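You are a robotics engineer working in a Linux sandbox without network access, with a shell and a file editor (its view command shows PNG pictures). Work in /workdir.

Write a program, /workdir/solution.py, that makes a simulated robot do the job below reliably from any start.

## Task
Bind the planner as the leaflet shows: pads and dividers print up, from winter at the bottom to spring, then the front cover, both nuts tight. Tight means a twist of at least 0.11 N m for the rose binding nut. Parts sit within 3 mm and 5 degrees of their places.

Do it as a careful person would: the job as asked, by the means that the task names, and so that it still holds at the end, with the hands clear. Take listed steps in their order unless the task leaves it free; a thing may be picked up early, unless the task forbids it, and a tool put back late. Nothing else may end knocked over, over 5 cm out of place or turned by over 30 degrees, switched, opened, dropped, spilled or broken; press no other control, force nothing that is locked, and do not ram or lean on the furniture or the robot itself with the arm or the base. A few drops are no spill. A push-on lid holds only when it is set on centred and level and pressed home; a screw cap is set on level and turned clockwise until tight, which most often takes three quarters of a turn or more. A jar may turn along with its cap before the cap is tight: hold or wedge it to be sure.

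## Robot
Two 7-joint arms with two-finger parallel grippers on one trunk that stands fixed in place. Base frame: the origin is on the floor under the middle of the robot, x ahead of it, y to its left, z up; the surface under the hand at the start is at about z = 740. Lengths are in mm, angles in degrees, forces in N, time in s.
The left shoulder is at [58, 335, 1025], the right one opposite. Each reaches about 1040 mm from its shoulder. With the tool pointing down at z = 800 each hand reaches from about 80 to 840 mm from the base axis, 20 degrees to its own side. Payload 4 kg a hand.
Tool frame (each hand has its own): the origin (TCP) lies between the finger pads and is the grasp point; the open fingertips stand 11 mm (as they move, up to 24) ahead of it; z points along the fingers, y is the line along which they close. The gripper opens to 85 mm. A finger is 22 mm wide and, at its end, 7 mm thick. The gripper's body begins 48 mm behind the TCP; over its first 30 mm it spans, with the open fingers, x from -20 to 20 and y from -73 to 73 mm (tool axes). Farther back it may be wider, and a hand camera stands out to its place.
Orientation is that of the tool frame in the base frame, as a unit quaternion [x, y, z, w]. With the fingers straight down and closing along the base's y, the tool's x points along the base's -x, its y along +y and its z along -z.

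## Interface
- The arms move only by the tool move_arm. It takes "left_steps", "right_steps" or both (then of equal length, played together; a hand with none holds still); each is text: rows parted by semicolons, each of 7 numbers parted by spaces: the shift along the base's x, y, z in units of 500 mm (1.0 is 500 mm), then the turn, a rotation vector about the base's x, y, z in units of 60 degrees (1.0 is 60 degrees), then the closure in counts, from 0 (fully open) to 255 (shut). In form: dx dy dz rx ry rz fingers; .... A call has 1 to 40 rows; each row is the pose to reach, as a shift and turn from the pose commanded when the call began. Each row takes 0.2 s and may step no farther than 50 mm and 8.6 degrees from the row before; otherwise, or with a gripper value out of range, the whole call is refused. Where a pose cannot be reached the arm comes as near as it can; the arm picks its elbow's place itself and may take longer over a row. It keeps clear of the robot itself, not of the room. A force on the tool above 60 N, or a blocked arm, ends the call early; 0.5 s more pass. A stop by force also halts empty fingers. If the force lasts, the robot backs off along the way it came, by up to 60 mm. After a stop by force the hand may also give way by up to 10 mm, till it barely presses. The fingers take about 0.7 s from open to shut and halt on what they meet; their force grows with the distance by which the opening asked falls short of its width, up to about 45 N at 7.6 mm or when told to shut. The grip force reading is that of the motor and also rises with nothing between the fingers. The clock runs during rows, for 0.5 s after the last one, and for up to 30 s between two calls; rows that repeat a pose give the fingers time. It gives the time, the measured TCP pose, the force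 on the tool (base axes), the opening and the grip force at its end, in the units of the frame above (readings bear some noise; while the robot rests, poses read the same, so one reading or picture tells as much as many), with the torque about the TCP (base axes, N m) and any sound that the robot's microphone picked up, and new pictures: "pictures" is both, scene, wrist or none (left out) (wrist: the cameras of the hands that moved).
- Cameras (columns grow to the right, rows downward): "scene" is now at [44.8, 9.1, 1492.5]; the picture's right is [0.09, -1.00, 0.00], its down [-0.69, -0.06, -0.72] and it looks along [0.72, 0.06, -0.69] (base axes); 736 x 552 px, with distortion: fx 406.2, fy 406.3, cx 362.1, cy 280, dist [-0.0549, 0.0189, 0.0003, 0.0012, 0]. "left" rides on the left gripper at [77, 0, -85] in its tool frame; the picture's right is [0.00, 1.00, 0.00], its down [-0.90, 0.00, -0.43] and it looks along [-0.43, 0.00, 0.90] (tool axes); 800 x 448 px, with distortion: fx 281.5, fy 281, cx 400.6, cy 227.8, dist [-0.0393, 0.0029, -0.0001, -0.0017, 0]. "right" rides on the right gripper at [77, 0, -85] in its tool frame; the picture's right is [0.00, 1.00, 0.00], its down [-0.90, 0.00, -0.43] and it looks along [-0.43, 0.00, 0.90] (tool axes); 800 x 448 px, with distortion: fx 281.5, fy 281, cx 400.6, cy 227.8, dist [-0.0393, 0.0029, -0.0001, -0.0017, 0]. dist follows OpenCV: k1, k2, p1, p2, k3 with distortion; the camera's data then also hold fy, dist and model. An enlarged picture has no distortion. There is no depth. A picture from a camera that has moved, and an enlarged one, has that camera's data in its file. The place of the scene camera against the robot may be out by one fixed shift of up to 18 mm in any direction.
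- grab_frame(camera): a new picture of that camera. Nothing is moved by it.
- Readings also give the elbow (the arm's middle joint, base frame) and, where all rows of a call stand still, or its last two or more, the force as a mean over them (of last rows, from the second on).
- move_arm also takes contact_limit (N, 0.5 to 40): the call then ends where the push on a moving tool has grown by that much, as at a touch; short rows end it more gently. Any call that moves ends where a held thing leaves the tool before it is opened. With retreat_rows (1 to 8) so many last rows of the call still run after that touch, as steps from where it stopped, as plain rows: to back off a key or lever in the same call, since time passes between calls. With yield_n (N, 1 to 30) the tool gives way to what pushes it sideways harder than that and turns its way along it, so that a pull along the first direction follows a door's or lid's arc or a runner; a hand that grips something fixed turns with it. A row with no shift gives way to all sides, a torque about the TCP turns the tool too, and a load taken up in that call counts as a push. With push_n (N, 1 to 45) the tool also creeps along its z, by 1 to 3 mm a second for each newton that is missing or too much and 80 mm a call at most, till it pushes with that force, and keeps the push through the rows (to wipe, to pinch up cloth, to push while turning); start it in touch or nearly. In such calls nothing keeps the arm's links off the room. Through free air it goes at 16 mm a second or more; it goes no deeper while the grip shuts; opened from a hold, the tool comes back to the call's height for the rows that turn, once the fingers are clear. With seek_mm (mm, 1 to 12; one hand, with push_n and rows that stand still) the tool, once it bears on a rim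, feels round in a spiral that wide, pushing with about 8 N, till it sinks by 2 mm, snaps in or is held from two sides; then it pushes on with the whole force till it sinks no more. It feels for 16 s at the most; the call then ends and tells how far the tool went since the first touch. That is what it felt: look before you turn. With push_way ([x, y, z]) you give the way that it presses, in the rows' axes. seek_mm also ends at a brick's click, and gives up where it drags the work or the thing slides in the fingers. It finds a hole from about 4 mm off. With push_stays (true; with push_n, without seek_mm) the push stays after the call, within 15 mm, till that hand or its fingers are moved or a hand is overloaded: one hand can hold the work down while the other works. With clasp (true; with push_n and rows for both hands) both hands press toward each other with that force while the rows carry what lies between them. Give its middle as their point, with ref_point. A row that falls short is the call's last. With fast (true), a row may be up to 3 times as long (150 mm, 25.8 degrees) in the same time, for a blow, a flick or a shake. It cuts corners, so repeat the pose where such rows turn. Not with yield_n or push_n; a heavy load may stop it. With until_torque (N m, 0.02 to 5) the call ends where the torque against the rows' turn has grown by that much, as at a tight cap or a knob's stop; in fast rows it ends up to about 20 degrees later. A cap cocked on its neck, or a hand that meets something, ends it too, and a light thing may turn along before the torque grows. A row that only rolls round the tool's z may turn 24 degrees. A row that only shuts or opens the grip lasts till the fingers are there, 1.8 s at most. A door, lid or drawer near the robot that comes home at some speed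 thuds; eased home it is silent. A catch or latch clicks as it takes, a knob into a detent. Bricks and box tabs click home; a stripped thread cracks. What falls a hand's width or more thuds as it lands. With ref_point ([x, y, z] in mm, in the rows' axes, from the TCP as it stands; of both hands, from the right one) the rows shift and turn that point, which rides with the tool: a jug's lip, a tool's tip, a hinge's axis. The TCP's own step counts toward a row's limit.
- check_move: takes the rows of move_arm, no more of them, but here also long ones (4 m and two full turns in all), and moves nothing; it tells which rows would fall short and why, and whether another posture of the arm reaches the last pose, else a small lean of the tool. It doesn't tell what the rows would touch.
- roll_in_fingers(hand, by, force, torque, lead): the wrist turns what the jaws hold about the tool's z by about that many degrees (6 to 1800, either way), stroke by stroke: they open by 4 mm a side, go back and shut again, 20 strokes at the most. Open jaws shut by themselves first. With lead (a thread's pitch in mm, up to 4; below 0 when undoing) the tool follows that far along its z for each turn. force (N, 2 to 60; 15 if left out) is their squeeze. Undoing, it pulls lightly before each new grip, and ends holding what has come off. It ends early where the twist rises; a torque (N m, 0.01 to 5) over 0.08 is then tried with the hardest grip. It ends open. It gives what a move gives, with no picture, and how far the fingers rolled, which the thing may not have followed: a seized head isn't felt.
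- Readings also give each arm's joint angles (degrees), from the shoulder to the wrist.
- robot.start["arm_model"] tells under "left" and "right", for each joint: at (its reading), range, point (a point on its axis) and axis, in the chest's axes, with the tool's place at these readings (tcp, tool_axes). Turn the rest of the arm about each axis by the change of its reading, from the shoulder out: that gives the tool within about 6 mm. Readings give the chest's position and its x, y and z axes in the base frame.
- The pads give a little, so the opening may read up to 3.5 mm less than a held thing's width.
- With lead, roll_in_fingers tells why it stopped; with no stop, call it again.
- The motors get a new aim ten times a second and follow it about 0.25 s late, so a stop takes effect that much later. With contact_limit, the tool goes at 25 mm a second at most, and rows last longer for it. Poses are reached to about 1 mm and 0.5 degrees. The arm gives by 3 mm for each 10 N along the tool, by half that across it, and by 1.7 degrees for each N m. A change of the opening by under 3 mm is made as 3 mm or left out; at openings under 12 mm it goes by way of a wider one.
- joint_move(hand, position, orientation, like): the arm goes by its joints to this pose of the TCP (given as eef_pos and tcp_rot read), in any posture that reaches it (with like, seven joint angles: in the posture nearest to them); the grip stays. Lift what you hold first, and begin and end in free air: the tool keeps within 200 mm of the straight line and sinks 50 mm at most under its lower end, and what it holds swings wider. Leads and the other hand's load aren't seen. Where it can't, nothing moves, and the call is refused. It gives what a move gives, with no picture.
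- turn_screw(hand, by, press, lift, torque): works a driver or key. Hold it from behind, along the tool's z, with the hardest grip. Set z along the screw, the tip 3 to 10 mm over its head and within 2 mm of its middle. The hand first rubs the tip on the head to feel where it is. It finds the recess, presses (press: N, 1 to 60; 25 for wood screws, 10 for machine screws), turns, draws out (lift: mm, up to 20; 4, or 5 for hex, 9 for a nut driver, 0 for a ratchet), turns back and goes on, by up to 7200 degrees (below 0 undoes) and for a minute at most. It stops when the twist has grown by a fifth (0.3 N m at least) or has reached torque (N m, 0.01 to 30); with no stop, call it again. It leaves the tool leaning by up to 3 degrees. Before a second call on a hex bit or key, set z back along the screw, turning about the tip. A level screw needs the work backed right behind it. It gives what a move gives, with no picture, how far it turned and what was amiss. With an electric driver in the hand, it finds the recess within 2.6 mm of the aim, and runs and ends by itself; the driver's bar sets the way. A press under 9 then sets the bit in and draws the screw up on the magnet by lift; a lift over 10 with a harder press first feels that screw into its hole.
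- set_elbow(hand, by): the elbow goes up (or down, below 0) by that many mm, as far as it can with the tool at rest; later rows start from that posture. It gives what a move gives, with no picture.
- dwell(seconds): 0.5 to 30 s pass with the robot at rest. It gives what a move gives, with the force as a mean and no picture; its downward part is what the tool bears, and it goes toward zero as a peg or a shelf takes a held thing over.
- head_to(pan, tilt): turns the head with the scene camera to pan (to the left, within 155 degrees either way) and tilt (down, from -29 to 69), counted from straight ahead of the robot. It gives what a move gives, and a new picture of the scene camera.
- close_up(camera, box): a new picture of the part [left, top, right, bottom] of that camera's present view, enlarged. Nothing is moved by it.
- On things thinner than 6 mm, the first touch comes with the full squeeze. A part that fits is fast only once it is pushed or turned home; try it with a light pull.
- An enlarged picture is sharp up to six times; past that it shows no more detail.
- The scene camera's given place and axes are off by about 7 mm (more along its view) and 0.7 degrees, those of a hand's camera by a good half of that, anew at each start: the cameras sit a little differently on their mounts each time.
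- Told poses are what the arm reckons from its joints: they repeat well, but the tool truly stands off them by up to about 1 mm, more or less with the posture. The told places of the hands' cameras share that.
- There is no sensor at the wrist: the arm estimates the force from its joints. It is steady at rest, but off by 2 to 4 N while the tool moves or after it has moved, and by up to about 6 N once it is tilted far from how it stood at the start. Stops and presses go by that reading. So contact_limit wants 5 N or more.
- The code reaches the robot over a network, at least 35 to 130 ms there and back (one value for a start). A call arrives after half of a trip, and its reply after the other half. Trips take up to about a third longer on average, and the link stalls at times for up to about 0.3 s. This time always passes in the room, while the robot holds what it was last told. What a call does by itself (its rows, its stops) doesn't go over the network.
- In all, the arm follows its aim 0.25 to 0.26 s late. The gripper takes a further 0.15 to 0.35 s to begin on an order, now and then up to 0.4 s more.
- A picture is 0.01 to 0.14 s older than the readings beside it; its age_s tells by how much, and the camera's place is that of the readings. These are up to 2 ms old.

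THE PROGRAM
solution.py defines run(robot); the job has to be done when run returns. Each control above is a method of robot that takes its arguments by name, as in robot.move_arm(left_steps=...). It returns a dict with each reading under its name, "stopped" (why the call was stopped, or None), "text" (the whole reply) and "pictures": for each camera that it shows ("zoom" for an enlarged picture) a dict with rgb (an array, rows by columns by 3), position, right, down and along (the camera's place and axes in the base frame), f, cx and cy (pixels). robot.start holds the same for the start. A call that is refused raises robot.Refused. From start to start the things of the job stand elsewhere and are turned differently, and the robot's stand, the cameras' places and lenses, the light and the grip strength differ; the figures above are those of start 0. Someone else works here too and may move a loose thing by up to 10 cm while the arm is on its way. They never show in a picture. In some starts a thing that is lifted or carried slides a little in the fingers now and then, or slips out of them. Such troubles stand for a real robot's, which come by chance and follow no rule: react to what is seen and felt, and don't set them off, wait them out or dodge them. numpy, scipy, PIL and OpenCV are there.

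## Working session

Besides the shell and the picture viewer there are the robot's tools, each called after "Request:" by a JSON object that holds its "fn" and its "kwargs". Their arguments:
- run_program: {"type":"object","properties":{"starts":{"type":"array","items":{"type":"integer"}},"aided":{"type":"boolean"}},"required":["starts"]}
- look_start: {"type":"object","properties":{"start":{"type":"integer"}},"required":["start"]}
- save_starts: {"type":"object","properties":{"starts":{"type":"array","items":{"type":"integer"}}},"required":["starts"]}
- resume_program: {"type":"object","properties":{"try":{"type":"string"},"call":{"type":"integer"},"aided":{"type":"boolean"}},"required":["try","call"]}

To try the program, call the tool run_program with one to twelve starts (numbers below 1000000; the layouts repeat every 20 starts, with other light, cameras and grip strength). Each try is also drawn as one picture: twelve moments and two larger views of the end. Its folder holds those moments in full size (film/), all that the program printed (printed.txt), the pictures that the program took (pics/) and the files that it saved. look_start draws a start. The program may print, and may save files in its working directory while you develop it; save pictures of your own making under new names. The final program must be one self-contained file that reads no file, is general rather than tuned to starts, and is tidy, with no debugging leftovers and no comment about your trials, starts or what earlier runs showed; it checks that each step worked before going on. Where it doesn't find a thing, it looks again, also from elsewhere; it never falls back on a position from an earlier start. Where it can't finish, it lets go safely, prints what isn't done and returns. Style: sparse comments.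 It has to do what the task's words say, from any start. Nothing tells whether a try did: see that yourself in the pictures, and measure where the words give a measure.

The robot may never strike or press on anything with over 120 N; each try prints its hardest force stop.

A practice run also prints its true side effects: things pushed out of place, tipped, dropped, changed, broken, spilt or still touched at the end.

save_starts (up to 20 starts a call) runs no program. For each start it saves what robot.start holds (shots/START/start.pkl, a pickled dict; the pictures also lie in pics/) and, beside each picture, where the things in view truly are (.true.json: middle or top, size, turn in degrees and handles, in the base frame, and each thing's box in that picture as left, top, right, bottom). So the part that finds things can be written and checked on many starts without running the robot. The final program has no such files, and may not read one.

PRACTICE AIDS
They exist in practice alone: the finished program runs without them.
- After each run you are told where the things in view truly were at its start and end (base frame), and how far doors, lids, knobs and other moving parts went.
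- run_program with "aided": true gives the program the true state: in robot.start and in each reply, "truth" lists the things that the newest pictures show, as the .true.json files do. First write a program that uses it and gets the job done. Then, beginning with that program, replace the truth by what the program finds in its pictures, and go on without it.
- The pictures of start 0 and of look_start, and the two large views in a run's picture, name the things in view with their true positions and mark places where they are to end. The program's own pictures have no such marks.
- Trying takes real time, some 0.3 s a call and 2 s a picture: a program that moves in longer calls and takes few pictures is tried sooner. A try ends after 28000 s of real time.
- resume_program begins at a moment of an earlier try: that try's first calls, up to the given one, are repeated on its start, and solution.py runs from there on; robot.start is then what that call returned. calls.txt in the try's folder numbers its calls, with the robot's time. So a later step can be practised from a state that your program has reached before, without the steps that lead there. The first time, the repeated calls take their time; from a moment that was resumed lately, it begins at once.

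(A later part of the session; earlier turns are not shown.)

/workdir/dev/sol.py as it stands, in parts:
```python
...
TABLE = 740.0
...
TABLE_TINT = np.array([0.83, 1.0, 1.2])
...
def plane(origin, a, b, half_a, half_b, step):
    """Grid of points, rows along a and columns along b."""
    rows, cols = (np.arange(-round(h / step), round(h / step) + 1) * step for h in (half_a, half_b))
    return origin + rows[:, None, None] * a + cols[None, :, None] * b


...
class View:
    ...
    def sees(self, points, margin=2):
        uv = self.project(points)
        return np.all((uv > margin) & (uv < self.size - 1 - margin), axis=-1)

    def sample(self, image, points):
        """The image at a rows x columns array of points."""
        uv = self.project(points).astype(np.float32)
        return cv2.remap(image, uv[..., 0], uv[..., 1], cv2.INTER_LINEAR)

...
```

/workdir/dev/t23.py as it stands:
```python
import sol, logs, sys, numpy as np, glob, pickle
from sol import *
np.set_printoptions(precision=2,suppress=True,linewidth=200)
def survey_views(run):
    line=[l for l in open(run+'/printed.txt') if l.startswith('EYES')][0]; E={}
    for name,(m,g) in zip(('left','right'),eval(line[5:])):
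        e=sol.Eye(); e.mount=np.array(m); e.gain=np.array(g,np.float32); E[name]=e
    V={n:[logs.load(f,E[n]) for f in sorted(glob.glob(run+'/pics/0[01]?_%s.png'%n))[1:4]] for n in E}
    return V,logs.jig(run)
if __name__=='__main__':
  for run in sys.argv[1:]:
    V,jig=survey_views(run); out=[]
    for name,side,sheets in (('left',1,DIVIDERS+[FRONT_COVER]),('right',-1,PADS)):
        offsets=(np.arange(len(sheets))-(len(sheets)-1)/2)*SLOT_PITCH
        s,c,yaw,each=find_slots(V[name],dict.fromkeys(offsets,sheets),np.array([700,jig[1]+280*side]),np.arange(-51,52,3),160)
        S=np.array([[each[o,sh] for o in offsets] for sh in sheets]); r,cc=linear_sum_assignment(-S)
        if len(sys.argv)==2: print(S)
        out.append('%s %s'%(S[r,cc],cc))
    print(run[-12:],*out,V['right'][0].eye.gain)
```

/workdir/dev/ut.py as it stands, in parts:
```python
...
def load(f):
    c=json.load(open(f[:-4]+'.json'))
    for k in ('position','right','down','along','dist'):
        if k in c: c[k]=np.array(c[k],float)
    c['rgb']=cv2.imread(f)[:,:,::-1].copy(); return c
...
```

```bash
cd /workdir/dev; cat > t26.py <<'EOF'
import sol, logs, sys, numpy as np, glob, pickle
from sol import *
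from t23 import survey_views
np.set_printoptions(precision=0,suppress=True,linewidth=200)
def odd_map(views, grid):
    odd = np.ones(grid.shape[:2])
    for view in views:
        rgb = view.sample(view.rgb(), grid) + 1e-3
        tint = np.log(rgb / rgb[..., 1:2])
        share = np.clip(tint @ np.log(TABLE_TINT) / np.sum(np.log(TABLE_TINT) ** 2), 0, 2)
        off = np.linalg.norm(tint - share[..., None] * np.log(TABLE_TINT), axis=2)
        odd *= ((off > 0.2) | (rgb.max(2) < 0.2)) & view.sees(grid)
    return odd
ims=[]
for run in sorted(glob.glob('../runs/031_*')+glob.glob('../runs/036_*')+glob.glob('../runs/037_*')):
    V,jig=survey_views(run); edge=jig[0]-240
    grid=plane(np.r_[edge+205,jig[1],TABLE+10],X,Y,190,720,4)
    m=np.where(grid[...,1]>jig[1],odd_map(V['left'][1:],grid),odd_map(V['right'][1:],grid))
    ims.append(np.pad(m[::-1,::-1]*255,2,constant_values=128))
ims=np.array(ims).reshape(-1,4,*ims[0].shape); cv2.imwrite('../v/a.png',np.vstack([np.hstack(r) for r in ims]).astype(np.uint8))
EOF
python3 t26.py; python3 - <<'EOF'
import json,glob
for f in sorted(glob.glob('/workdir/shots/13/pics/*.true.json')):
    d=json.load(open(f)); T=d['things'] if isinstance(d,dict) else d
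    for t in T:
        if t.get('centre',[0,0])[1]>450: print(t['name'],t['centre'],t.get('size'),t.get('yaw'))
EOF
```

```text
teal earbud case [605.0, 560.0, 752.0] [44.0, 32.0, 25.0] -20.0
pink travel mouse [620.0, 645.0, 755.0] [95.0, 56.0, 31.0] -4.0
orange battery case [700.0, 570.0, 750.0] [58.0, 33.0, 20.0] -10.0
grey action camera [732.0, 654.0, 761.0] [60.0, 32.0, 42.0] 5.0
teal earbud case [605.0, 560.0, 752.0] [44.0, 32.0, 25.0] -20.0
pink travel mouse [620.0, 645.0, 755.0] [95.0, 56.0, 31.0] -4.0
orange battery case [700.0, 570.0, 750.0] [58.0, 33.0, 20.0] -10.0
grey action camera [732.0, 654.0, 761.0] [60.0, 32.0, 42.0] 5.0
teal earbud case [605.0, 560.0, 752.0] [44.0, 32.0, 25.0] -20.0
pink travel mouse [620.0, 645.0, 755.0] [95.0, 56.0, 31.0] -4.0
orange battery case [700.0, 570.0, 750.0] [58.0, 33.0, 20.0] -10.0
grey action camera [732.0, 654.0, 761.0] [60.0, 32.0, 42.0] 5.0
```

View /workdir/v/a.png

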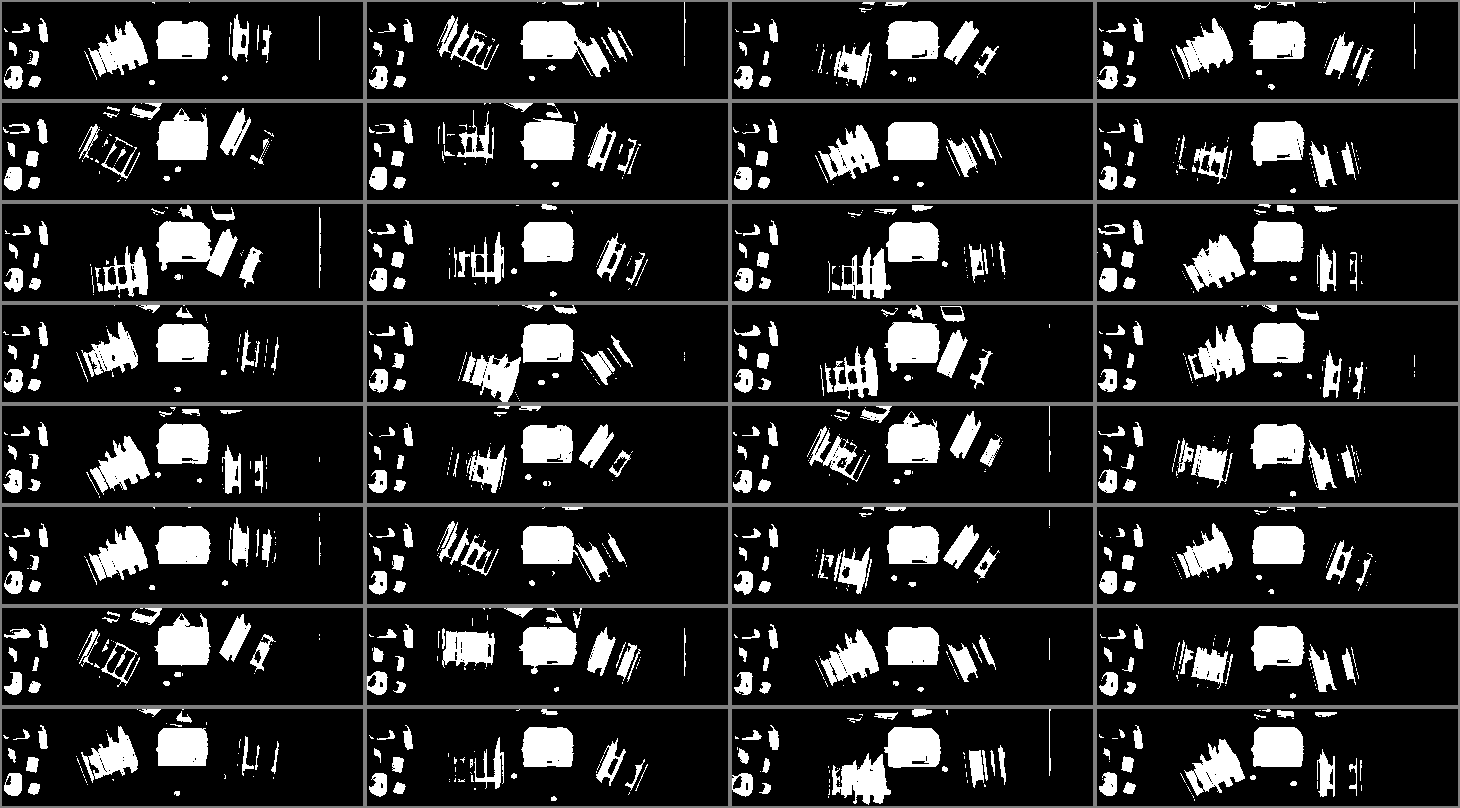

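```bash
cd /workdir/dev; grep -l find_stray t*.py; cat e10.py; cat t19.py | head -40
```

```text
t12.py
t7.py
t8.py
t9.py


def arm_drop(job, robot, plan):
    """plan: sheet index -> row of the carry at which the fingers open, or (dx, dy, dz) off the posts' tips"""
    carry = Job.carry_sheet
    def carry_sheet(self, sheet, arm, hold):
        row = plan.pop(ORDER.index(sheet), None)
        if row is None: return carry(self, sheet, arm, hold)
        if isinstance(row, tuple):
            carry(self, sheet, arm, hold)
            arm.go(self.sheet_pose(sheet, hold, self.post(0) + np.array(row, float)), settle=1)
            print("## DROP", sheet.name, "over the posts", row)
            arm.grip(sheet.thick + 9)
            arm.play([(arm.at - 48 * arm.axes[:, 2], arm.axes, arm.opening)] * 2)
            raise Retry("dropped on purpose")
        play, left = arm.play, [row]
        def cut(rows, *a, **k):
            n = left[0]; left[0] -= len(rows)
            if n >= len(rows): return play(rows, *a, **k)
            print("## DROP", sheet.name, "row", row, "at", rows[n][0])
            play(rows[:n] + [(p, r, 30) for p, r, _ in rows[n:n + 3]])
            raise Retry("dropped on purpose")
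        arm.play = cut
        try: carry(self, sheet, arm, hold)
        finally: arm.play = play
    Job.carry_sheet = carry_sheet
    locate = Job.locate_sheet
    def locate_sheet(self, sheet):
        r = locate(self, sheet)
        name = 'planner front cover' if sheet is FRONT_COVER else sheet.colour + (' page pad' if sheet in PADS else ' tab divider')
        print("## located t=%.0f" % max(a.reply["clock"] for a in self.arms), r[0], "tilt %.0f yaw %.0f" % (np.degrees(np.arccos(min(1, r[1][2, 2]))), bearing(r[1][:, 0]) % 180), "nuts", self.loose_nuts,
              "TRUTH", [(t["centre"], t["yaw"], t["tilt"]) for t in robot.truth or [] if t["name"] in (name, "rose binding nut")])
        return r
    Job.locate_sheet = locate_sheet
def run(robot):
    robot = _Robot(robot)
    job = Job(robot)
    bind = Job.locate_sheet
    def capped(self, sheet):
        if max(a.reply["clock"] for a in self.arms) > LIMIT: raise Stuck("test time is up")
        return bind(self, sheet)
    Job.locate_sheet = capped
    rng = np.random.default_rng(int(abs(robot.start["left_eef_pos"][0] * 10)) + SEED)
    def chance():
        if rng.random() < OVER: return tuple(rng.normal(0, 4, 2).round(1)) + (int(rng.integers(5, 17)),)
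        return int(rng.integers(*ROWS))
    arm_drop(job, robot, dict(PLAN) or {int(k): chance() for k in rng.permutation(COUNT)[:DROPS]})
    try:
        job.persist(job.survey)
        while len(job.bound) < COUNT:
            job.persist(job.bind, ORDER[len(job.bound)])
        for arm in job.arms if COUNT == 9 and NUTS else ():
            job.persist(job.fit_nut, arm, tries=12)
        print("## ALL DONE")
    except Stuck as e:
        print("Stopped:", e)
    finally: print(" " * 2500)
OVER, ROWS, DROPS, NUTS = 0.3, (0, 36), 3, False
import sol, logs, numpy as np, cv2, glob, pickle, re, os
from sol import *
# collect all nut-face pictures with their logged results
cases=[]
for run in sorted(glob.glob('../runs/02[379]_*')+glob.glob('../runs/031_*')):
    if 'EYES' not in open(run+'/printed.txt').read(): continue
    ey=logs.eyes(run)
    for path,cam,res,sec in logs.events(run):
        r=[l for l in res if 'find_nut_face [' in l]
        if r: cases.append(dict(path=path,eye=ey[cam],face=logs.nums(r[0]),kind='level' if any('nut_level' in l for l in res) else 'table' if any('shows_bore' in l for l in res) else 'held'))
pickle.dump(cases,open('faces.pkl','wb'))
from collections import Counter; print(Counter(c['kind'] for c in cases))
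sel=[c for c in cases if (('031_start51' in c['path'] and c['kind']=='level' and c['face'][2] in (824.88,820.6)) or ('027_start19' in c['path'] and c['face'][2]==829.25) or ('023_start31' in c['path'] and c['kind']=='held' and 828<c['face'][2]<832))][:4]
ims=[]
for c in sel:
    v=logs.load(c['path'],c['eye']); g=plane(c['face'],-X,-Y,15,15,.07)
    im=(v.sample(v.rgb(0.5),g)[...,::-1]*255).clip(0,255).astype(np.uint8).copy()
    for a in range(0,360,15): cv2.circle(im,tuple((np.array(im.shape[:2])/2+NUT_FACE/.07*heading(a)[:2]).astype(int)),1,(0,255,0),-1)
    ims.append(im); print(c['path'],c['face'])
cv2.imwrite('../v/a.png',np.hstack(ims))
```

```bash
cd /workdir; ls; ls dev | head -100; wc -l dev/sol.py; cmp dev/sol.py dev/sol_v9.py && echo same
```

```text
dev
pics
runs
shots
solution.py
start0
v
base.py
brief.sh
c20.pkl
data.py
dbg.py
e1.py
e10.py
e11.py
e12.py
e13.py
e14.py
e15.py
e16.py
e17.py
e18.py
e2.py
e3.py
e4.py
e5.py
e6.py
e7.py
e8.py
e9.py
ed.py
faces.pkl
kin.py
lay.py
layouts.pkl
logs.py
mkresume.py
mont.py
p1.py
p2.py
p3.py
p4.py
p5.py
pic.py
sol.py
sol_v1.py
sol_v2.py
sol_v3.py
sol_v4.py
sol_v5.py
sol_v6.py
sol_v7.py
sol_v8.py
sol_v9.py
t1.py
t10.py
t11.py
t12.py
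t13.py
t14.py
t15.py
t16.py
t17.py
t18.py
t19.py
t2.py
t20.py
t21.py
t22.py
t23.py
t24.py
t25.py
t26.py
t3.py
t4.py
t5.py
t6.py
t7.py
t8.py
t9.py
ut.py
vis.py
vis2.py
vis3.py
1739 dev/sol.py
same
```

```bash
cd /workdir; sed -n 1,520p dev/sol.py
```

```text
"""Binds the season planner: nine sheets onto the two posts, then both nuts."""
from collections import namedtuple
from contextlib import suppress
from itertools import permutations, product

import cv2
import numpy as np
from scipy.optimize import least_squares, linear_sum_assignment
from scipy.spatial.distance import cdist
from scipy.spatial.transform import Rotation

X, Y, Z = np.eye(3)

# Sizes in mm, heights in the base frame.
TABLE = 740.0
JIG_TOP, POST_TOP, SLOT_FLOOR = TABLE + 38, TABLE + 77, TABLE + 8
BACK_COVER = np.array([113.0, 158.0])
POST_AHEAD, POST_GAP, HOLE, TAB, SLOT_PITCH = 41.5, 80.0, 3.9, 14.0, 40.0
NUT_RADIUS, NUT_FACE, NUT_HEIGHT, THREAD_PITCH = 11.5, 10.52, 12.0, 1.0

Sheet = namedtuple("Sheet", "name colour length depth thick")
SEASONS = {"winter": "blue", "autumn": "orange", "summer": "yellow", "spring": "green"}
PADS = [Sheet(season + " pad", colour, 150, 105, 5) for season, colour in SEASONS.items()]
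DIVIDERS = [Sheet(season + " divider", colour, 150, 105, 2) for season, colour in SEASONS.items()]
FRONT_COVER = Sheet("front cover", "pink", 158, 113, 3)
ORDER = [sheet for pair in zip(PADS, DIVIDERS) for sheet in pair] + [FRONT_COVER]

# Colour: hue, its full and its last tolerance, least and full chroma.
COLOURS = {
    "orange": (24, 8, 16, 0.1, 0.45), "yellow": (56, 16, 26, 0.1, 0.4), "green": (130, 25, 55, 0.04, 0.2),
    "blue": (218, 15, 40, 0.12, 0.36), "pink": (338, 15, 35, 0.1, 0.35), "gold": (41, 10, 20, 0.15, 0.4),
    "rose": (17, 10, 20, 0.03, 0.14),
}
TABLE_TINT = np.array([0.83, 1.0, 1.2])

# The hand, in tool axes.
CAMERA = np.array([77.0, 0.0, -85.0])
WRIST, FOREARM, FINGERTIP, FINGER_HALF = 309.5, 314.0, 23.7, 11.0
REACH = 710.0
SHUT, AJAR, LOOSE = 0.0, 26.0, 34.0
ELBOW_UP = [7, 45, 0, 70, 0, 70, -7]


class Retry(Exception):
    """A step did not work and may be tried again."""


class Stuck(Exception):
    """The job cannot be finished."""


# ---------------------------------------------------------------- geometry

def unit(v):
    return np.asarray(v, float) / np.linalg.norm(v)


def turn(axis, degrees):
    return Rotation.from_rotvec(unit(axis) * degrees, degrees=True).as_matrix()


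def turn_between(start, end):
    return Rotation.from_matrix(end @ start.T).as_rotvec(degrees=True)


def heading(degrees):
    return turn(Z, degrees) @ X


def bearing(v):
    return np.degrees(np.arctan2(v[1], v[0]))


def level(v):
    return v * (1, 1, 0)


def frame(z, y):
    return np.column_stack([np.cross(y, z), y, z])


def leaning(lean, yaw=0.0):
    """Tool pointing down, tipped forward by `lean`, with its camera on the far side."""
    return turn(Z, yaw) @ turn(Y, -lean) @ frame(-Z, -Y)


def twist(axes):
    """Bearing of the hand's camera once the tool is swung straight down."""
    return bearing(Rotation.align_vectors([-Z], [axes[:, 2]])[0].apply(axes[:, 0]))


def wrapped(degrees):
    return (degrees + 180) % 360 - 180


Box = namedtuple("Box", "centre axes half")


def block(centre, yaw, half_x, half_y, top):
    """A box that stands on the table."""
    return Box(np.r_[centre[:2], TABLE], turn(Z, yaw), np.array([half_x, half_y, top - TABLE]))


def distances(points, boxes):
    """How far each point is from the nearest box; below zero inside."""
    least = np.full(points.shape[:-1], np.inf)
    for box in boxes:
        gaps = np.abs((points - box.centre) @ box.axes) - box.half
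        least = np.minimum(least, np.linalg.norm(np.maximum(gaps, 0), axis=-1) + np.minimum(gaps.max(-1), 0))
    return least


def clearance(points, boxes):
    return distances(points, boxes).min()


def plane(origin, a, b, half_a, half_b, step):
    """Grid of points, rows along a and columns along b."""
    rows, cols = (np.arange(-round(h / step), round(h / step) + 1) * step for h in (half_a, half_b))
    return origin + rows[:, None, None] * a + cols[None, :, None] * b


def outline(sheet, grow=0.0, count=8):
    """Points round the sheet in its own frame (x along the long edges), and their outward normals."""
    half = np.array([sheet.length, sheet.depth, 0]) / 2
    steps = (np.arange(count) + 0.5) / count * 2 - 1
    spots = [(sign * side + share * along, sign * side)
             for side, along in ((X, Y), (Y, X)) for sign in (-1, 1) for share in steps]
    points, normals = np.array(spots).transpose(1, 0, 2)
    return points * (half + grow), normals


def ramp(values, low, high):
    return np.clip((values - low) / (high - low), 0, 1)


def peak(score):
    return np.unravel_index(np.argmax(score), score.shape)


def disc(radius, step, inner=-1.0):
    span = np.arange(-np.ceil(radius / step), np.ceil(radius / step) + 1) * step
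    r = np.hypot(span[:, None], span)
    mask = ((r <= radius) & (r >= inner)).astype(np.float32)
    return mask / mask.sum()


# ---------------------------------------------------------------- pictures

class Eye:
    """Corrections for one camera: its mount (shift and turn in camera axes) and its colour gains."""

    def __init__(self):
        self.mount, self.gain = np.zeros(6), np.ones(3, np.float32)

    def balance(self, view):
        grid = plane(np.array([700, 0, TABLE]), X, Y, 160, 450, 4)
        seen = view.sample(cv2.GaussianBlur(view.raw, (0, 0), 2), grid)[view.sees(grid)]
        seen = seen[(seen.min(1) > 0.12) & (seen.max(1) < 0.95)]
        tints = np.log(seen / seen[:, 1:2] / TABLE_TINT)[:, ::2]
        counts, reds, blues = np.histogram2d(*tints.T, 60, [[-0.6, 0.6]] * 2)
        row, col = peak(cv2.GaussianBlur(counts, (0, 0), 1.5))
        gain = np.exp(-np.array([reds[row] + 0.01, 0, blues[col] + 0.01]))
        self.gain = (gain / gain.mean()).astype(np.float32)


class View:
    """A picture with its camera."""

    def __init__(self, picture, eye):
        self.eye = eye
        self.raw = np.asarray(picture["rgb"], np.float32) / 255
        self.size = np.array(self.raw.shape[1::-1])
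        self.told_at = np.array(picture["position"], float)
        axes = np.array([picture[key] for key in ("right", "down", "along")], float).T
        self.told_axes = Rotation.from_matrix(axes).as_matrix()
        self.focal = np.array([picture["f"], picture.get("fy") or picture["f"]], float)
        self.centre = np.array([picture["cx"], picture["cy"]], float)
        self.dist = np.zeros(5) if picture.get("dist") is None else np.array(picture["dist"], float)

    @property
    def at(self):
        return self.told_at + self.told_axes @ self.eye.mount[:3]

    @property
    def axes(self):
        return self.told_axes @ Rotation.from_rotvec(self.eye.mount[3:], degrees=True).as_matrix()

    def rgb(self, blur=0.7, burnt=0.0):
        """The balanced picture; an overexposed channel counts as `burnt` at least."""
        lost = ramp(self.raw, 0.94, 1) * np.maximum(burnt - self.eye.gain, 0)
        return cv2.GaussianBlur(self.raw * self.eye.gain + lost, (0, 0), blur)

    def project(self, points):
        d = (np.asarray(points, float) - self.at) @ self.axes
        x, y = (np.clip(d[..., i] / np.maximum(d[..., 2], 1), -2, 2) for i in (0, 1))
        k1, k2, p1, p2, k3 = self.dist
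        r = x * x + y * y
        g = 1 + r * (k1 + r * (k2 + r * k3))
        bent = [x * g + 2 * p1 * x * y + p2 * (r + 2 * x * x), y * g + p1 * (r + 2 * y * y) + 2 * p2 * x * y]
        return self.centre + self.focal * np.stack(bent, -1)

    def sees(self, points, margin=2):
        uv = self.project(points)
        return np.all((uv > margin) & (uv < self.size - 1 - margin), axis=-1)

    def sample(self, image, points):
        """The image at a rows x columns array of points."""
        uv = self.project(points).astype(np.float32)
        return cv2.remap(image, uv[..., 0], uv[..., 1], cv2.INTER_LINEAR)

    def likeness(self, colour):
        hue, saturation, value = cv2.split(cv2.cvtColor(self.rgb(burnt=1.05), cv2.COLOR_RGB2HSV))
        middle, near, far, least, full = COLOURS[colour]
        like = ramp(np.abs(wrapped(hue - middle)), far, near) * ramp(saturation * value, least, full)
        return like.astype(np.float32)

    def paleness(self):
        """How much lighter than the table round it each pixel is, unless it is strongly coloured."""
        rgb = self.rgb() + 1e-3
        table = ramp(np.abs(np.log(rgb / rgb[..., 1:2] / TABLE_TINT)).max(2), 0.15, 0.08) + 1e-3
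        light, weight = (cv2.blur(layer, (241, 241)) for layer in (table * rgb[..., 1], table))
        return ramp(rgb[..., 1] * weight / light, 1.04, 1.18) * ramp(np.ptp(rgb, axis=2), 0.5, 0.35)

    def rescaled(self, points, factor):
        """The points moved along their lines of sight."""
        return self.at + (points - self.at) * factor


def find_jig(views):
    """Middle and yaw of the pink back cover, or None."""
    grid = plane(np.array([720, 0, JIG_TOP]), X, Y, 300, 450, 2)
    best, found = 0.7, None
    for view in views:
        pink = (view.sample(view.likeness("pink"), grid) > 0.5).astype(np.uint8)
        pink = cv2.morphologyEx(pink, cv2.MORPH_OPEN, np.ones((5, 5), np.uint8))
        for contour in cv2.findContours(pink, cv2.RETR_EXTERNAL, cv2.CHAIN_APPROX_NONE)[0]:
            (col, row), size, angle = cv2.minAreaRect(contour)
            size = 2 * np.array(size) + 2
            fit = 4 * cv2.contourArea(contour) / size.prod() - np.abs(np.sort(size) / BACK_COVER - 1).sum()
            if fit > best:
                yaw = -angle + (90 if size[0] < size[1] else 0)
                best, found = fit, (grid[0, 0] + 2 * (row * X + col * Y), (yaw + 90) % 180 - 90)
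    return found


def cover_rim(view, centre, yaw):
    """Points on the back cover's outline as the view sees it, and their outward normals."""
    spots = []
    for sign in (-1, 1):
        spots += [(sign * BACK_COVER[0] / 2, s, 0, sign, 0, 0) for s in np.linspace(-58, 58, 16)]
        spots += [(s, sign * BACK_COVER[1] / 2, 0, 0, sign, 0) for s in np.linspace(-36, 36, 12)]
    points, normals = np.array(spots).reshape(-1, 2, 3).transpose(1, 0, 2) @ turn(Z, yaw).T
    facing = np.sum((view.at - centre - points) * normals, 1) > 0
    return centre + points - FRONT_COVER.thick * facing[:, None] * Z, normals


def mark_rim(view, centre, yaw, reach):
    """Where the picture shows that outline: which points, their pixels, and mm per pixel across it."""
    rgb = view.rgb(0.5)
    pink = np.minimum(rgb[..., 0], rgb[..., 2] + 0.1) - rgb[..., 1]
    points, normals = cover_rim(view, centre, yaw)
    offsets = np.linspace(-reach, reach, 81)
    rays = points[:, None] + offsets[None, :, None] * normals[:, None]
    profiles = view.sample(pink, rays)
    slopes = cv2.GaussianBlur(np.gradient(profiles, axis=1), (0, 1), 2.5)
    used = (profiles[:, :6].mean(1) > 0.08) & (profiles[:, -6:].mean(1) < 0.03) & view.sees(rays).all(1)
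    points = (points + offsets[np.argmin(slopes, 1), None] * normals)[used]
    along = view.project(points + np.cross(Z, normals[used])) - view.project(points)
    return used, view.project(points), along[:, ::-1] * (1, -1) / np.sum(along ** 2, 1, keepdims=True)


def calibrate(views, eyes, centre, yaw):
    """Fits the jig's pose and the cameras' mounts to the back cover's outline; also gives the misfit."""
    prior = state = np.r_[centre, yaw, 0, np.zeros(6 * len(eyes))]
    spread = np.r_[50, 50, 1, 20, 0.5, np.tile([3, 3, 5, 0.4, 0.4, 0.4], len(eyes))]

    def misfit(values, marks):
        for eye, mount in zip(eyes, values[5:].reshape(-1, 6)):
            eye.mount = mount.copy()
        parts = []
        for view, (used, pixels, across) in zip(views, marks):
            points, normals = cover_rim(view, values[:3], values[3])
            parts.append(np.sum((view.project((points + values[4] * normals)[used]) - pixels) * across, 1))
        return np.r_[np.concatenate(parts) / 2, (values - prior) / spread]

    for reach in (18, 6, 3):
        marks = [mark_rim(view, state[:3], state[3], reach) for view in views]
        state = least_squares(misfit, state, args=(marks,), loss="soft_l1", f_scale=0.3).x
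        errors = 2 * np.abs(misfit(state, marks)[:-len(state)])
    enough = np.mean([used.mean() for used, _, _ in marks]) > 0.4
    return np.r_[state[:2], JIG_TOP], state[3], np.median(errors) if enough else np.inf


def edge_scores(views, likes, sheet, centre, yaw, reach, step):
    """How well the top edge of the sheet, standing at each place round `centre`, fits the views."""
    along, across = heading(yaw), heading(yaw + 90)
    origin = np.r_[centre[:2], SLOT_FLOOR + sheet.depth]
    half, rim = round(sheet.length / 2 / step), round((sheet.length / 2 + 8) / step)
    grid = plane(origin, along, across, (round(reach[0] / step) + rim) * step, reach[1], step)
    rows = np.arange(rim, len(grid) - rim)
    gap = max(2.0, 1.5 * step)
    total = 0
    for view, like in zip(views, likes):
        side = np.clip((view.at - grid[0]) @ across / 3, -1, 1)
        inner = view.sample(like, grid - side[:, None] * across * max(0, sheet.thick - gap) / 2)
        low, high = (view.sample(like, grid + s * across * (sheet.thick + gap) / 2) for s in (-1, 1))
        sums = np.cumsum(inner - (low * (1 + side) + high * (1 - side)) / 2, 0)
        total = total + 2 * (sums[rows + half] - sums[rows - half]) - (sums[rows + rim] - sums[rows - rim])
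    return (total / (2 * half * len(views))).astype(np.float32), grid[rows]


def find_slots(views, slots, centre, yaws, reach, step=2.0):
    """Best place for a row of slots, given as offset: sheets it may hold. Score, middle, yaw, single scores."""
    sheets = [sheet for sheet in ORDER if any(sheet in options for options in slots.values())]
    likes = {sheet: [view.likeness(sheet.colour) for view in views] for sheet in sheets}
    margin = round(max(map(abs, slots)) / step)
    best = (-np.inf,)
    for yaw in yaws:
        maps = {}
        for sheet in sheets:
            score, places = edge_scores(views, likes[sheet], sheet, centre, yaw, (reach, reach + margin * step), step)
            maps[sheet] = (score + cv2.dilate(score, np.ones((1, 3), np.uint8))) / 2
        cols = np.arange(margin, places.shape[1] - margin)
        each = {(u, sheet): maps[sheet][:, cols + round(u / step)] for u in slots for sheet in slots[u]}
        total = np.mean([np.max([each[u, sheet] for sheet in slots[u]], 0) for u in slots], 0)
        row, col = peak(total)
        if total[row, col] > best[0]:
            best = total[row, col], places[row, cols[col]], yaw, {key: s[row, col] for key, s in each.items()}
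    return best


def find_edge(view, sheet, centre, yaw):
    """One standing sheet near that place: score, middle of its top edge, yaw."""
    likes = [view.likeness(sheet.colour)]
    best = (-np.inf,)
    for trial in yaw + np.arange(-5, 5.1, 0.5):
        score, places = edge_scores([view], likes, sheet, centre, trial, (20, 14), 0.5)
        if score.max() > best[0]:
            best = score.max(), places[peak(score)], trial
    return best


def fit_rim(view, centre, a, b, radii, faintest=(0.3, 0.2)):
    """Circle where the plain colour at radii[0] ends on the way to radii[-1]: middle, radius, share found.

    An edge counts from the `faintest` shares of the strongest edge on its own spoke and on a typical one.
    """
    angles = np.linspace(0, 2 * np.pi, 48, endpoint=False)
    spokes = np.column_stack([np.cos(angles), np.sin(angles)])
    smooth = view.rgb(1.0)
    for _ in range(2):
        profiles = view.sample(smooth, centre + (spokes @ [a, b])[:, None] * radii[None, :, None])
        slope = np.linalg.norm(np.gradient(profiles, axis=1), axis=2)
        crest = (slope >= np.roll(slope, 1, 1)) & (slope >= np.roll(slope, -1, 1))
        crest &= slope > np.maximum(faintest[0] * slope.max(1, keepdims=True), faintest[1] * np.median(slope.max(1)))
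        found = radii[np.argmax(crest, 1)]
        fit = least_squares(lambda c, rim: np.linalg.norm(rim - c[:2], axis=1) - c[2], [0, 0, np.median(found)],
                            args=(spokes * found[:, None],), loss="cauchy", f_scale=0.15)
        centre = centre + fit.x[:2] @ [a, b]
    return centre, fit.x[2], np.mean(np.abs(fit.fun) < 0.3)


def find_holes(view, middle, a, b):
    """The two punched holes near `middle` in the plane of a and b, in the order of b, or None."""
    step = 0.5
    grid = plane(middle, a, b, 34, 76, step)
    flat = cv2.GaussianBlur(view.sample(view.rgb(), grid), (0, 0), 0.8)
    slope = np.sqrt(sum(np.sum(np.gradient(flat, axis=k) ** 2, 2) for k in (0, 1)))
    slope = np.tanh(slope / (4 * np.median(slope) + 0.02)).astype(np.float32)
    score = cv2.filter2D(slope, -1, disc(HOLE + 0.5, step, HOLE - 0.5)) - cv2.filter2D(slope, -1, disc(8, step, 6))
    score *= view.sees(grid, 20)
    spots = np.argwhere((score == cv2.dilate(score, np.ones((9, 9), np.uint8))) & (score > 0.2))
    best, found = 0.35, None
    for one, two in permutations(spots, 2):
        rows, cols = step * (two - one)
        if cols > 2 * abs(rows) and abs(np.hypot(rows, cols) - POST_GAP) < 4:
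            between = np.linspace(one, two, 60)[8:-8].round().astype(int)
            merit = min(score[tuple(one)], score[tuple(two)]) - slope[tuple(between.T)].mean()
            if merit > best:
                best, found = merit, (grid[tuple(one)], grid[tuple(two)])
    if found is None:
        return None
    holes = np.array([fit_rim(view, hole, a, b, np.linspace(6, 2, 41))[0] for hole in found])
    return view.rescaled(holes, POST_GAP / np.linalg.norm(holes[1] - holes[0]))


def find_tip(view, guess):
    """Middle of a post's gold tip near `guess`, or None."""
    step, below = 0.1, 2.0
    grid = plane(guess - below * Z, X, Y, 9, 9, step)
    gold = view.sample(view.likeness("gold"), grid)
    ring = disc(4.2, step, 3.2)
    span = (np.arange(len(ring)) - len(ring) // 2) * step
    away = unit(level(guess - view.at))
    ring *= span[:, None] * away[0] + span * away[1] > -1.5
    score = cv2.filter2D(gold, -1, disc(2.9, step)) - cv2.filter2D(gold, -1, ring / ring.sum())
    return grid[peak(score)] + below * Z if score.max() > 0.5 else None


def sheet_rise(view, sheet, middle, a, b):
    """How far the sheet's face lies above the plane through its holes' `middle`, told by its width."""
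    offsets = np.linspace(-8, 8, 65)
    width = sheet.length + 0.5
    for sign in (-1, 1):
        points = middle + np.linspace(-8, 3, 12)[:, None] * a + sign * sheet.length / 2 * b
        profile = view.sample(view.rgb(), points[:, None] + sign * offsets[None, :, None] * b).mean(0)
        unlike = np.linalg.norm(profile - profile[:8].mean(0), axis=1)
        width += offsets[np.argmax(unlike > max(0.06, 0.35 * unlike[:52].max()))]
    return (view.at[2] - middle[2]) * (1 - sheet.length / width)


def shows_print(view, middle, a, b):
    face = view.sample(view.rgb(), plane(middle - 38 * a, a, b, 20, 50, 1))
    margin = np.median(view.sample(view.rgb(), plane(middle, a, b, 3, 25, 1)), (0, 1))
    return np.mean(np.linalg.norm(face - margin, axis=2) > 0.22) > 0.08


def find_table_edge(views, jig):
    """The x at which the table ends in front of the jig."""
    grid = plane(np.r_[jig[0] - 240, jig[1], TABLE], X, Y, 110, 160, 1)
    steps = [np.median(np.gradient(view.sample(view.rgb(), grid), axis=0), 1) for view in views]
    return grid[np.argmax(np.median(np.linalg.norm(steps, axis=2), 0)), 0, 0]


def find_stray(views, sheet, low, high, ignored, solid, strictness):
    """The sheet lying or leaning any way with its middle between `low` and `high`: score, middle, axes.

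    Colour on the `ignored` boxes does not count, and the sheet cannot lie inside the `solid` ones.
    """
    maps = []
    for view in views:
        colour, rgb, pale = view.likeness(sheet.colour), view.rgb(), view.paleness()
        if sheet.colour != "blue":
            colour = colour ** 0.5
        elif sheet in PADS:
            colour = np.maximum(ramp(colour, 0.6, 1), pale * ramp(rgb[..., 2] - rgb[..., :2].max(2), -0.1, 0))
        else:
            colour = ramp(rgb[..., 2] / (rgb.min(2) + 0.03), 1.6, 2.1) * (rgb[..., 2] > 1.1 * rgb[..., :2].max(2))
        for box in ignored:
            corners = box.centre + np.array(list(product((-1, 1), (-1, 1), (0, 1)))) * (box.half + 3) @ box.axes.T
            cv2.fillConvexPoly(colour, cv2.convexHull(view.project(corners).astype(np.int32)), 0)
        white = np.maximum(pale, ramp(rgb.min(2), 0.3, 0.5) * ramp(np.ptp(rgb, axis=2), 0.2, 0.12))
        face = np.maximum(colour, 0.8 * white * (sheet not in DIVIDERS))
        maps.append(np.dstack([colour, face, rgb[..., ::2]]).astype(np.float32))
    body = plane(np.zeros(3), X, Y, 48, 24, 24).reshape(-1, 3)

    def rate(middles, turns, blurred, width):
        inner, outer, axes = outline(sheet, -width)[0], outline(sheet, 1.3 * width)[0], turns.as_matrix()
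        points = middles[:, None] + np.r_[inner, outer, body] @ axes.transpose(0, 2, 1)
        marks, weights = [], []
        for view, image in zip(views, blurred):
            rim, beyond, face = np.split(view.sample(image, points), [len(inner), 2 * len(inner)], 1)
            step = ramp(np.abs(rim - beyond)[..., 2:].sum(2), 0.03, 0.25)
            marks.append(np.mean(rim[..., 0] * (0.5 + step) - beyond[..., 0], 1) * face[..., 1].mean(1) ** strictness)
            sight = middles - view.at
            facing = np.abs(np.sum(sight * axes[..., 2], 1)) / np.linalg.norm(sight, axis=1)
            weights.append(np.minimum(facing, 0.4) * view.sees(middles, 30))
        sunk = np.maximum(TABLE - 3 - points[:, :len(inner), 2], 0).mean(1)
        sunk += np.maximum(-3 - distances(points[:, -len(body):], solid), 0).mean(1)
        outside = np.any((middles < low) | (middles > high), 1)
        return np.sum(np.multiply(marks, weights), 0) / (np.sum(weights, 0) + 0.4) - sunk / 50 - outside

    rng = np.random.default_rng(0)
    shares = rng.random((30000, 6))
    angles = np.column_stack([180 * shares[:, 3], 90 * shares[:, 4] ** 2, 90 * (shares[:, 5] > 0.7)])
    angles[::2, 1] *= -1
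    turns = Rotation.from_euler("ZXZ", angles, degrees=True)
    middles = low + (high - low) * shares[:, :3] ** (1, 1, 5)
    middles[:, 2] += np.abs(turns.as_matrix()[:, 2, :2]) @ (sheet.length / 2, sheet.depth / 2)
    for keep, width, rounds in ((500, 12, 30), (150, 6, 50), (40, 3, 100), (10, 2, 150)):
        blurred = [cv2.GaussianBlur(image, (0, 0), width / 3) for image in maps]
        scores = rate(middles, turns, blurred, width)
        best = np.argsort(-scores)[:keep]
        middles, turns, scores = middles[best], turns[best], scores[best]
        for _ in range(rounds):
            steps = rng.normal(0, width, (keep, 6)) * rng.uniform(0.1, 1.2, (keep, 1))
            trials = middles + steps[:, :3], Rotation.from_rotvec(steps[:, 3:], degrees=True) * turns
            marks = rate(*trials, blurred, width)
            better = (marks > scores)[:, None]
            middles, scores = np.where(better, trials[0], middles), np.maximum(marks, scores)
            turns = Rotation.from_quat(np.where(better, trials[1].as_quat(), turns.as_quat()))
    best = np.argmax(scores)
    return scores[best], middles[best], turns[best].as_matrix()


def find_nuts(views, floor):
    """Nut-sized rose spots resting at that height, as (score, place), the best first."""
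    step = 1.5
    grid = plane(np.array([700, 0, floor + 8]), X, Y, 240, 480, step)
    scores, seen = [], []
    for view in views:
        rose = view.sample(view.likeness("rose"), grid)
        score = cv2.filter2D(rose, -1, disc(10, step)) - 1.5 * cv2.filter2D(rose, -1, disc(23, step, 17))
        seen.append(view.sees(grid, 8))
        scores.append(np.maximum(score, 0) * seen[-1])
    score = cv2.GaussianBlur(np.sum(scores, 0) / np.maximum(np.sum(seen, 0), 1), (0, 0), 1)
    spots = np.argwhere((score == cv2.dilate(score, np.ones((17, 17), np.uint8))) & (score > 0.4))
    return sorted(((score[tuple(s)], grid[tuple(s)] - 8 * Z) for s in spots), key=lambda spot: -spot[0])


def find_nut_face(view, guess, reach):
    """Middle of a nut's round upper face near `guess`, or None."""
    step = 0.25
    rim = round(13 / step)
    grid = plane(guess, X, Y, reach + 13, reach + 13, step)
    flat = cv2.GaussianBlur(view.sample(view.rgb(), grid), (0, 0), 1.3)
    slope = np.sqrt(sum(np.sum(np.gradient(flat, axis=k) ** 2, 2) for k in (0, 1)))
    slope = np.minimum(slope / 0.02, 1).astype(np.float32)
    rose = view.sample(view.likeness("rose"), grid)
    score = cv2.filter2D(slope, -1, disc(12, step, 10)) + cv2.filter2D(rose - slope, -1, disc(8.5, step, 4.5))
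    score = score[rim:-rim, rim:-rim]
    centre = grid[rim:-rim, rim:-rim][peak(score)]
    centre, radius, share = fit_rim(view, centre, X, Y, np.linspace(7.5, 13, 111), (0.1, 0.15))
    if score.max() < 0.9 or share < 0.55 or not 9 < radius < 12.5:
        return None
    return view.rescaled(centre, NUT_FACE / radius)


def shows_bore(view, middle, a, b):
```

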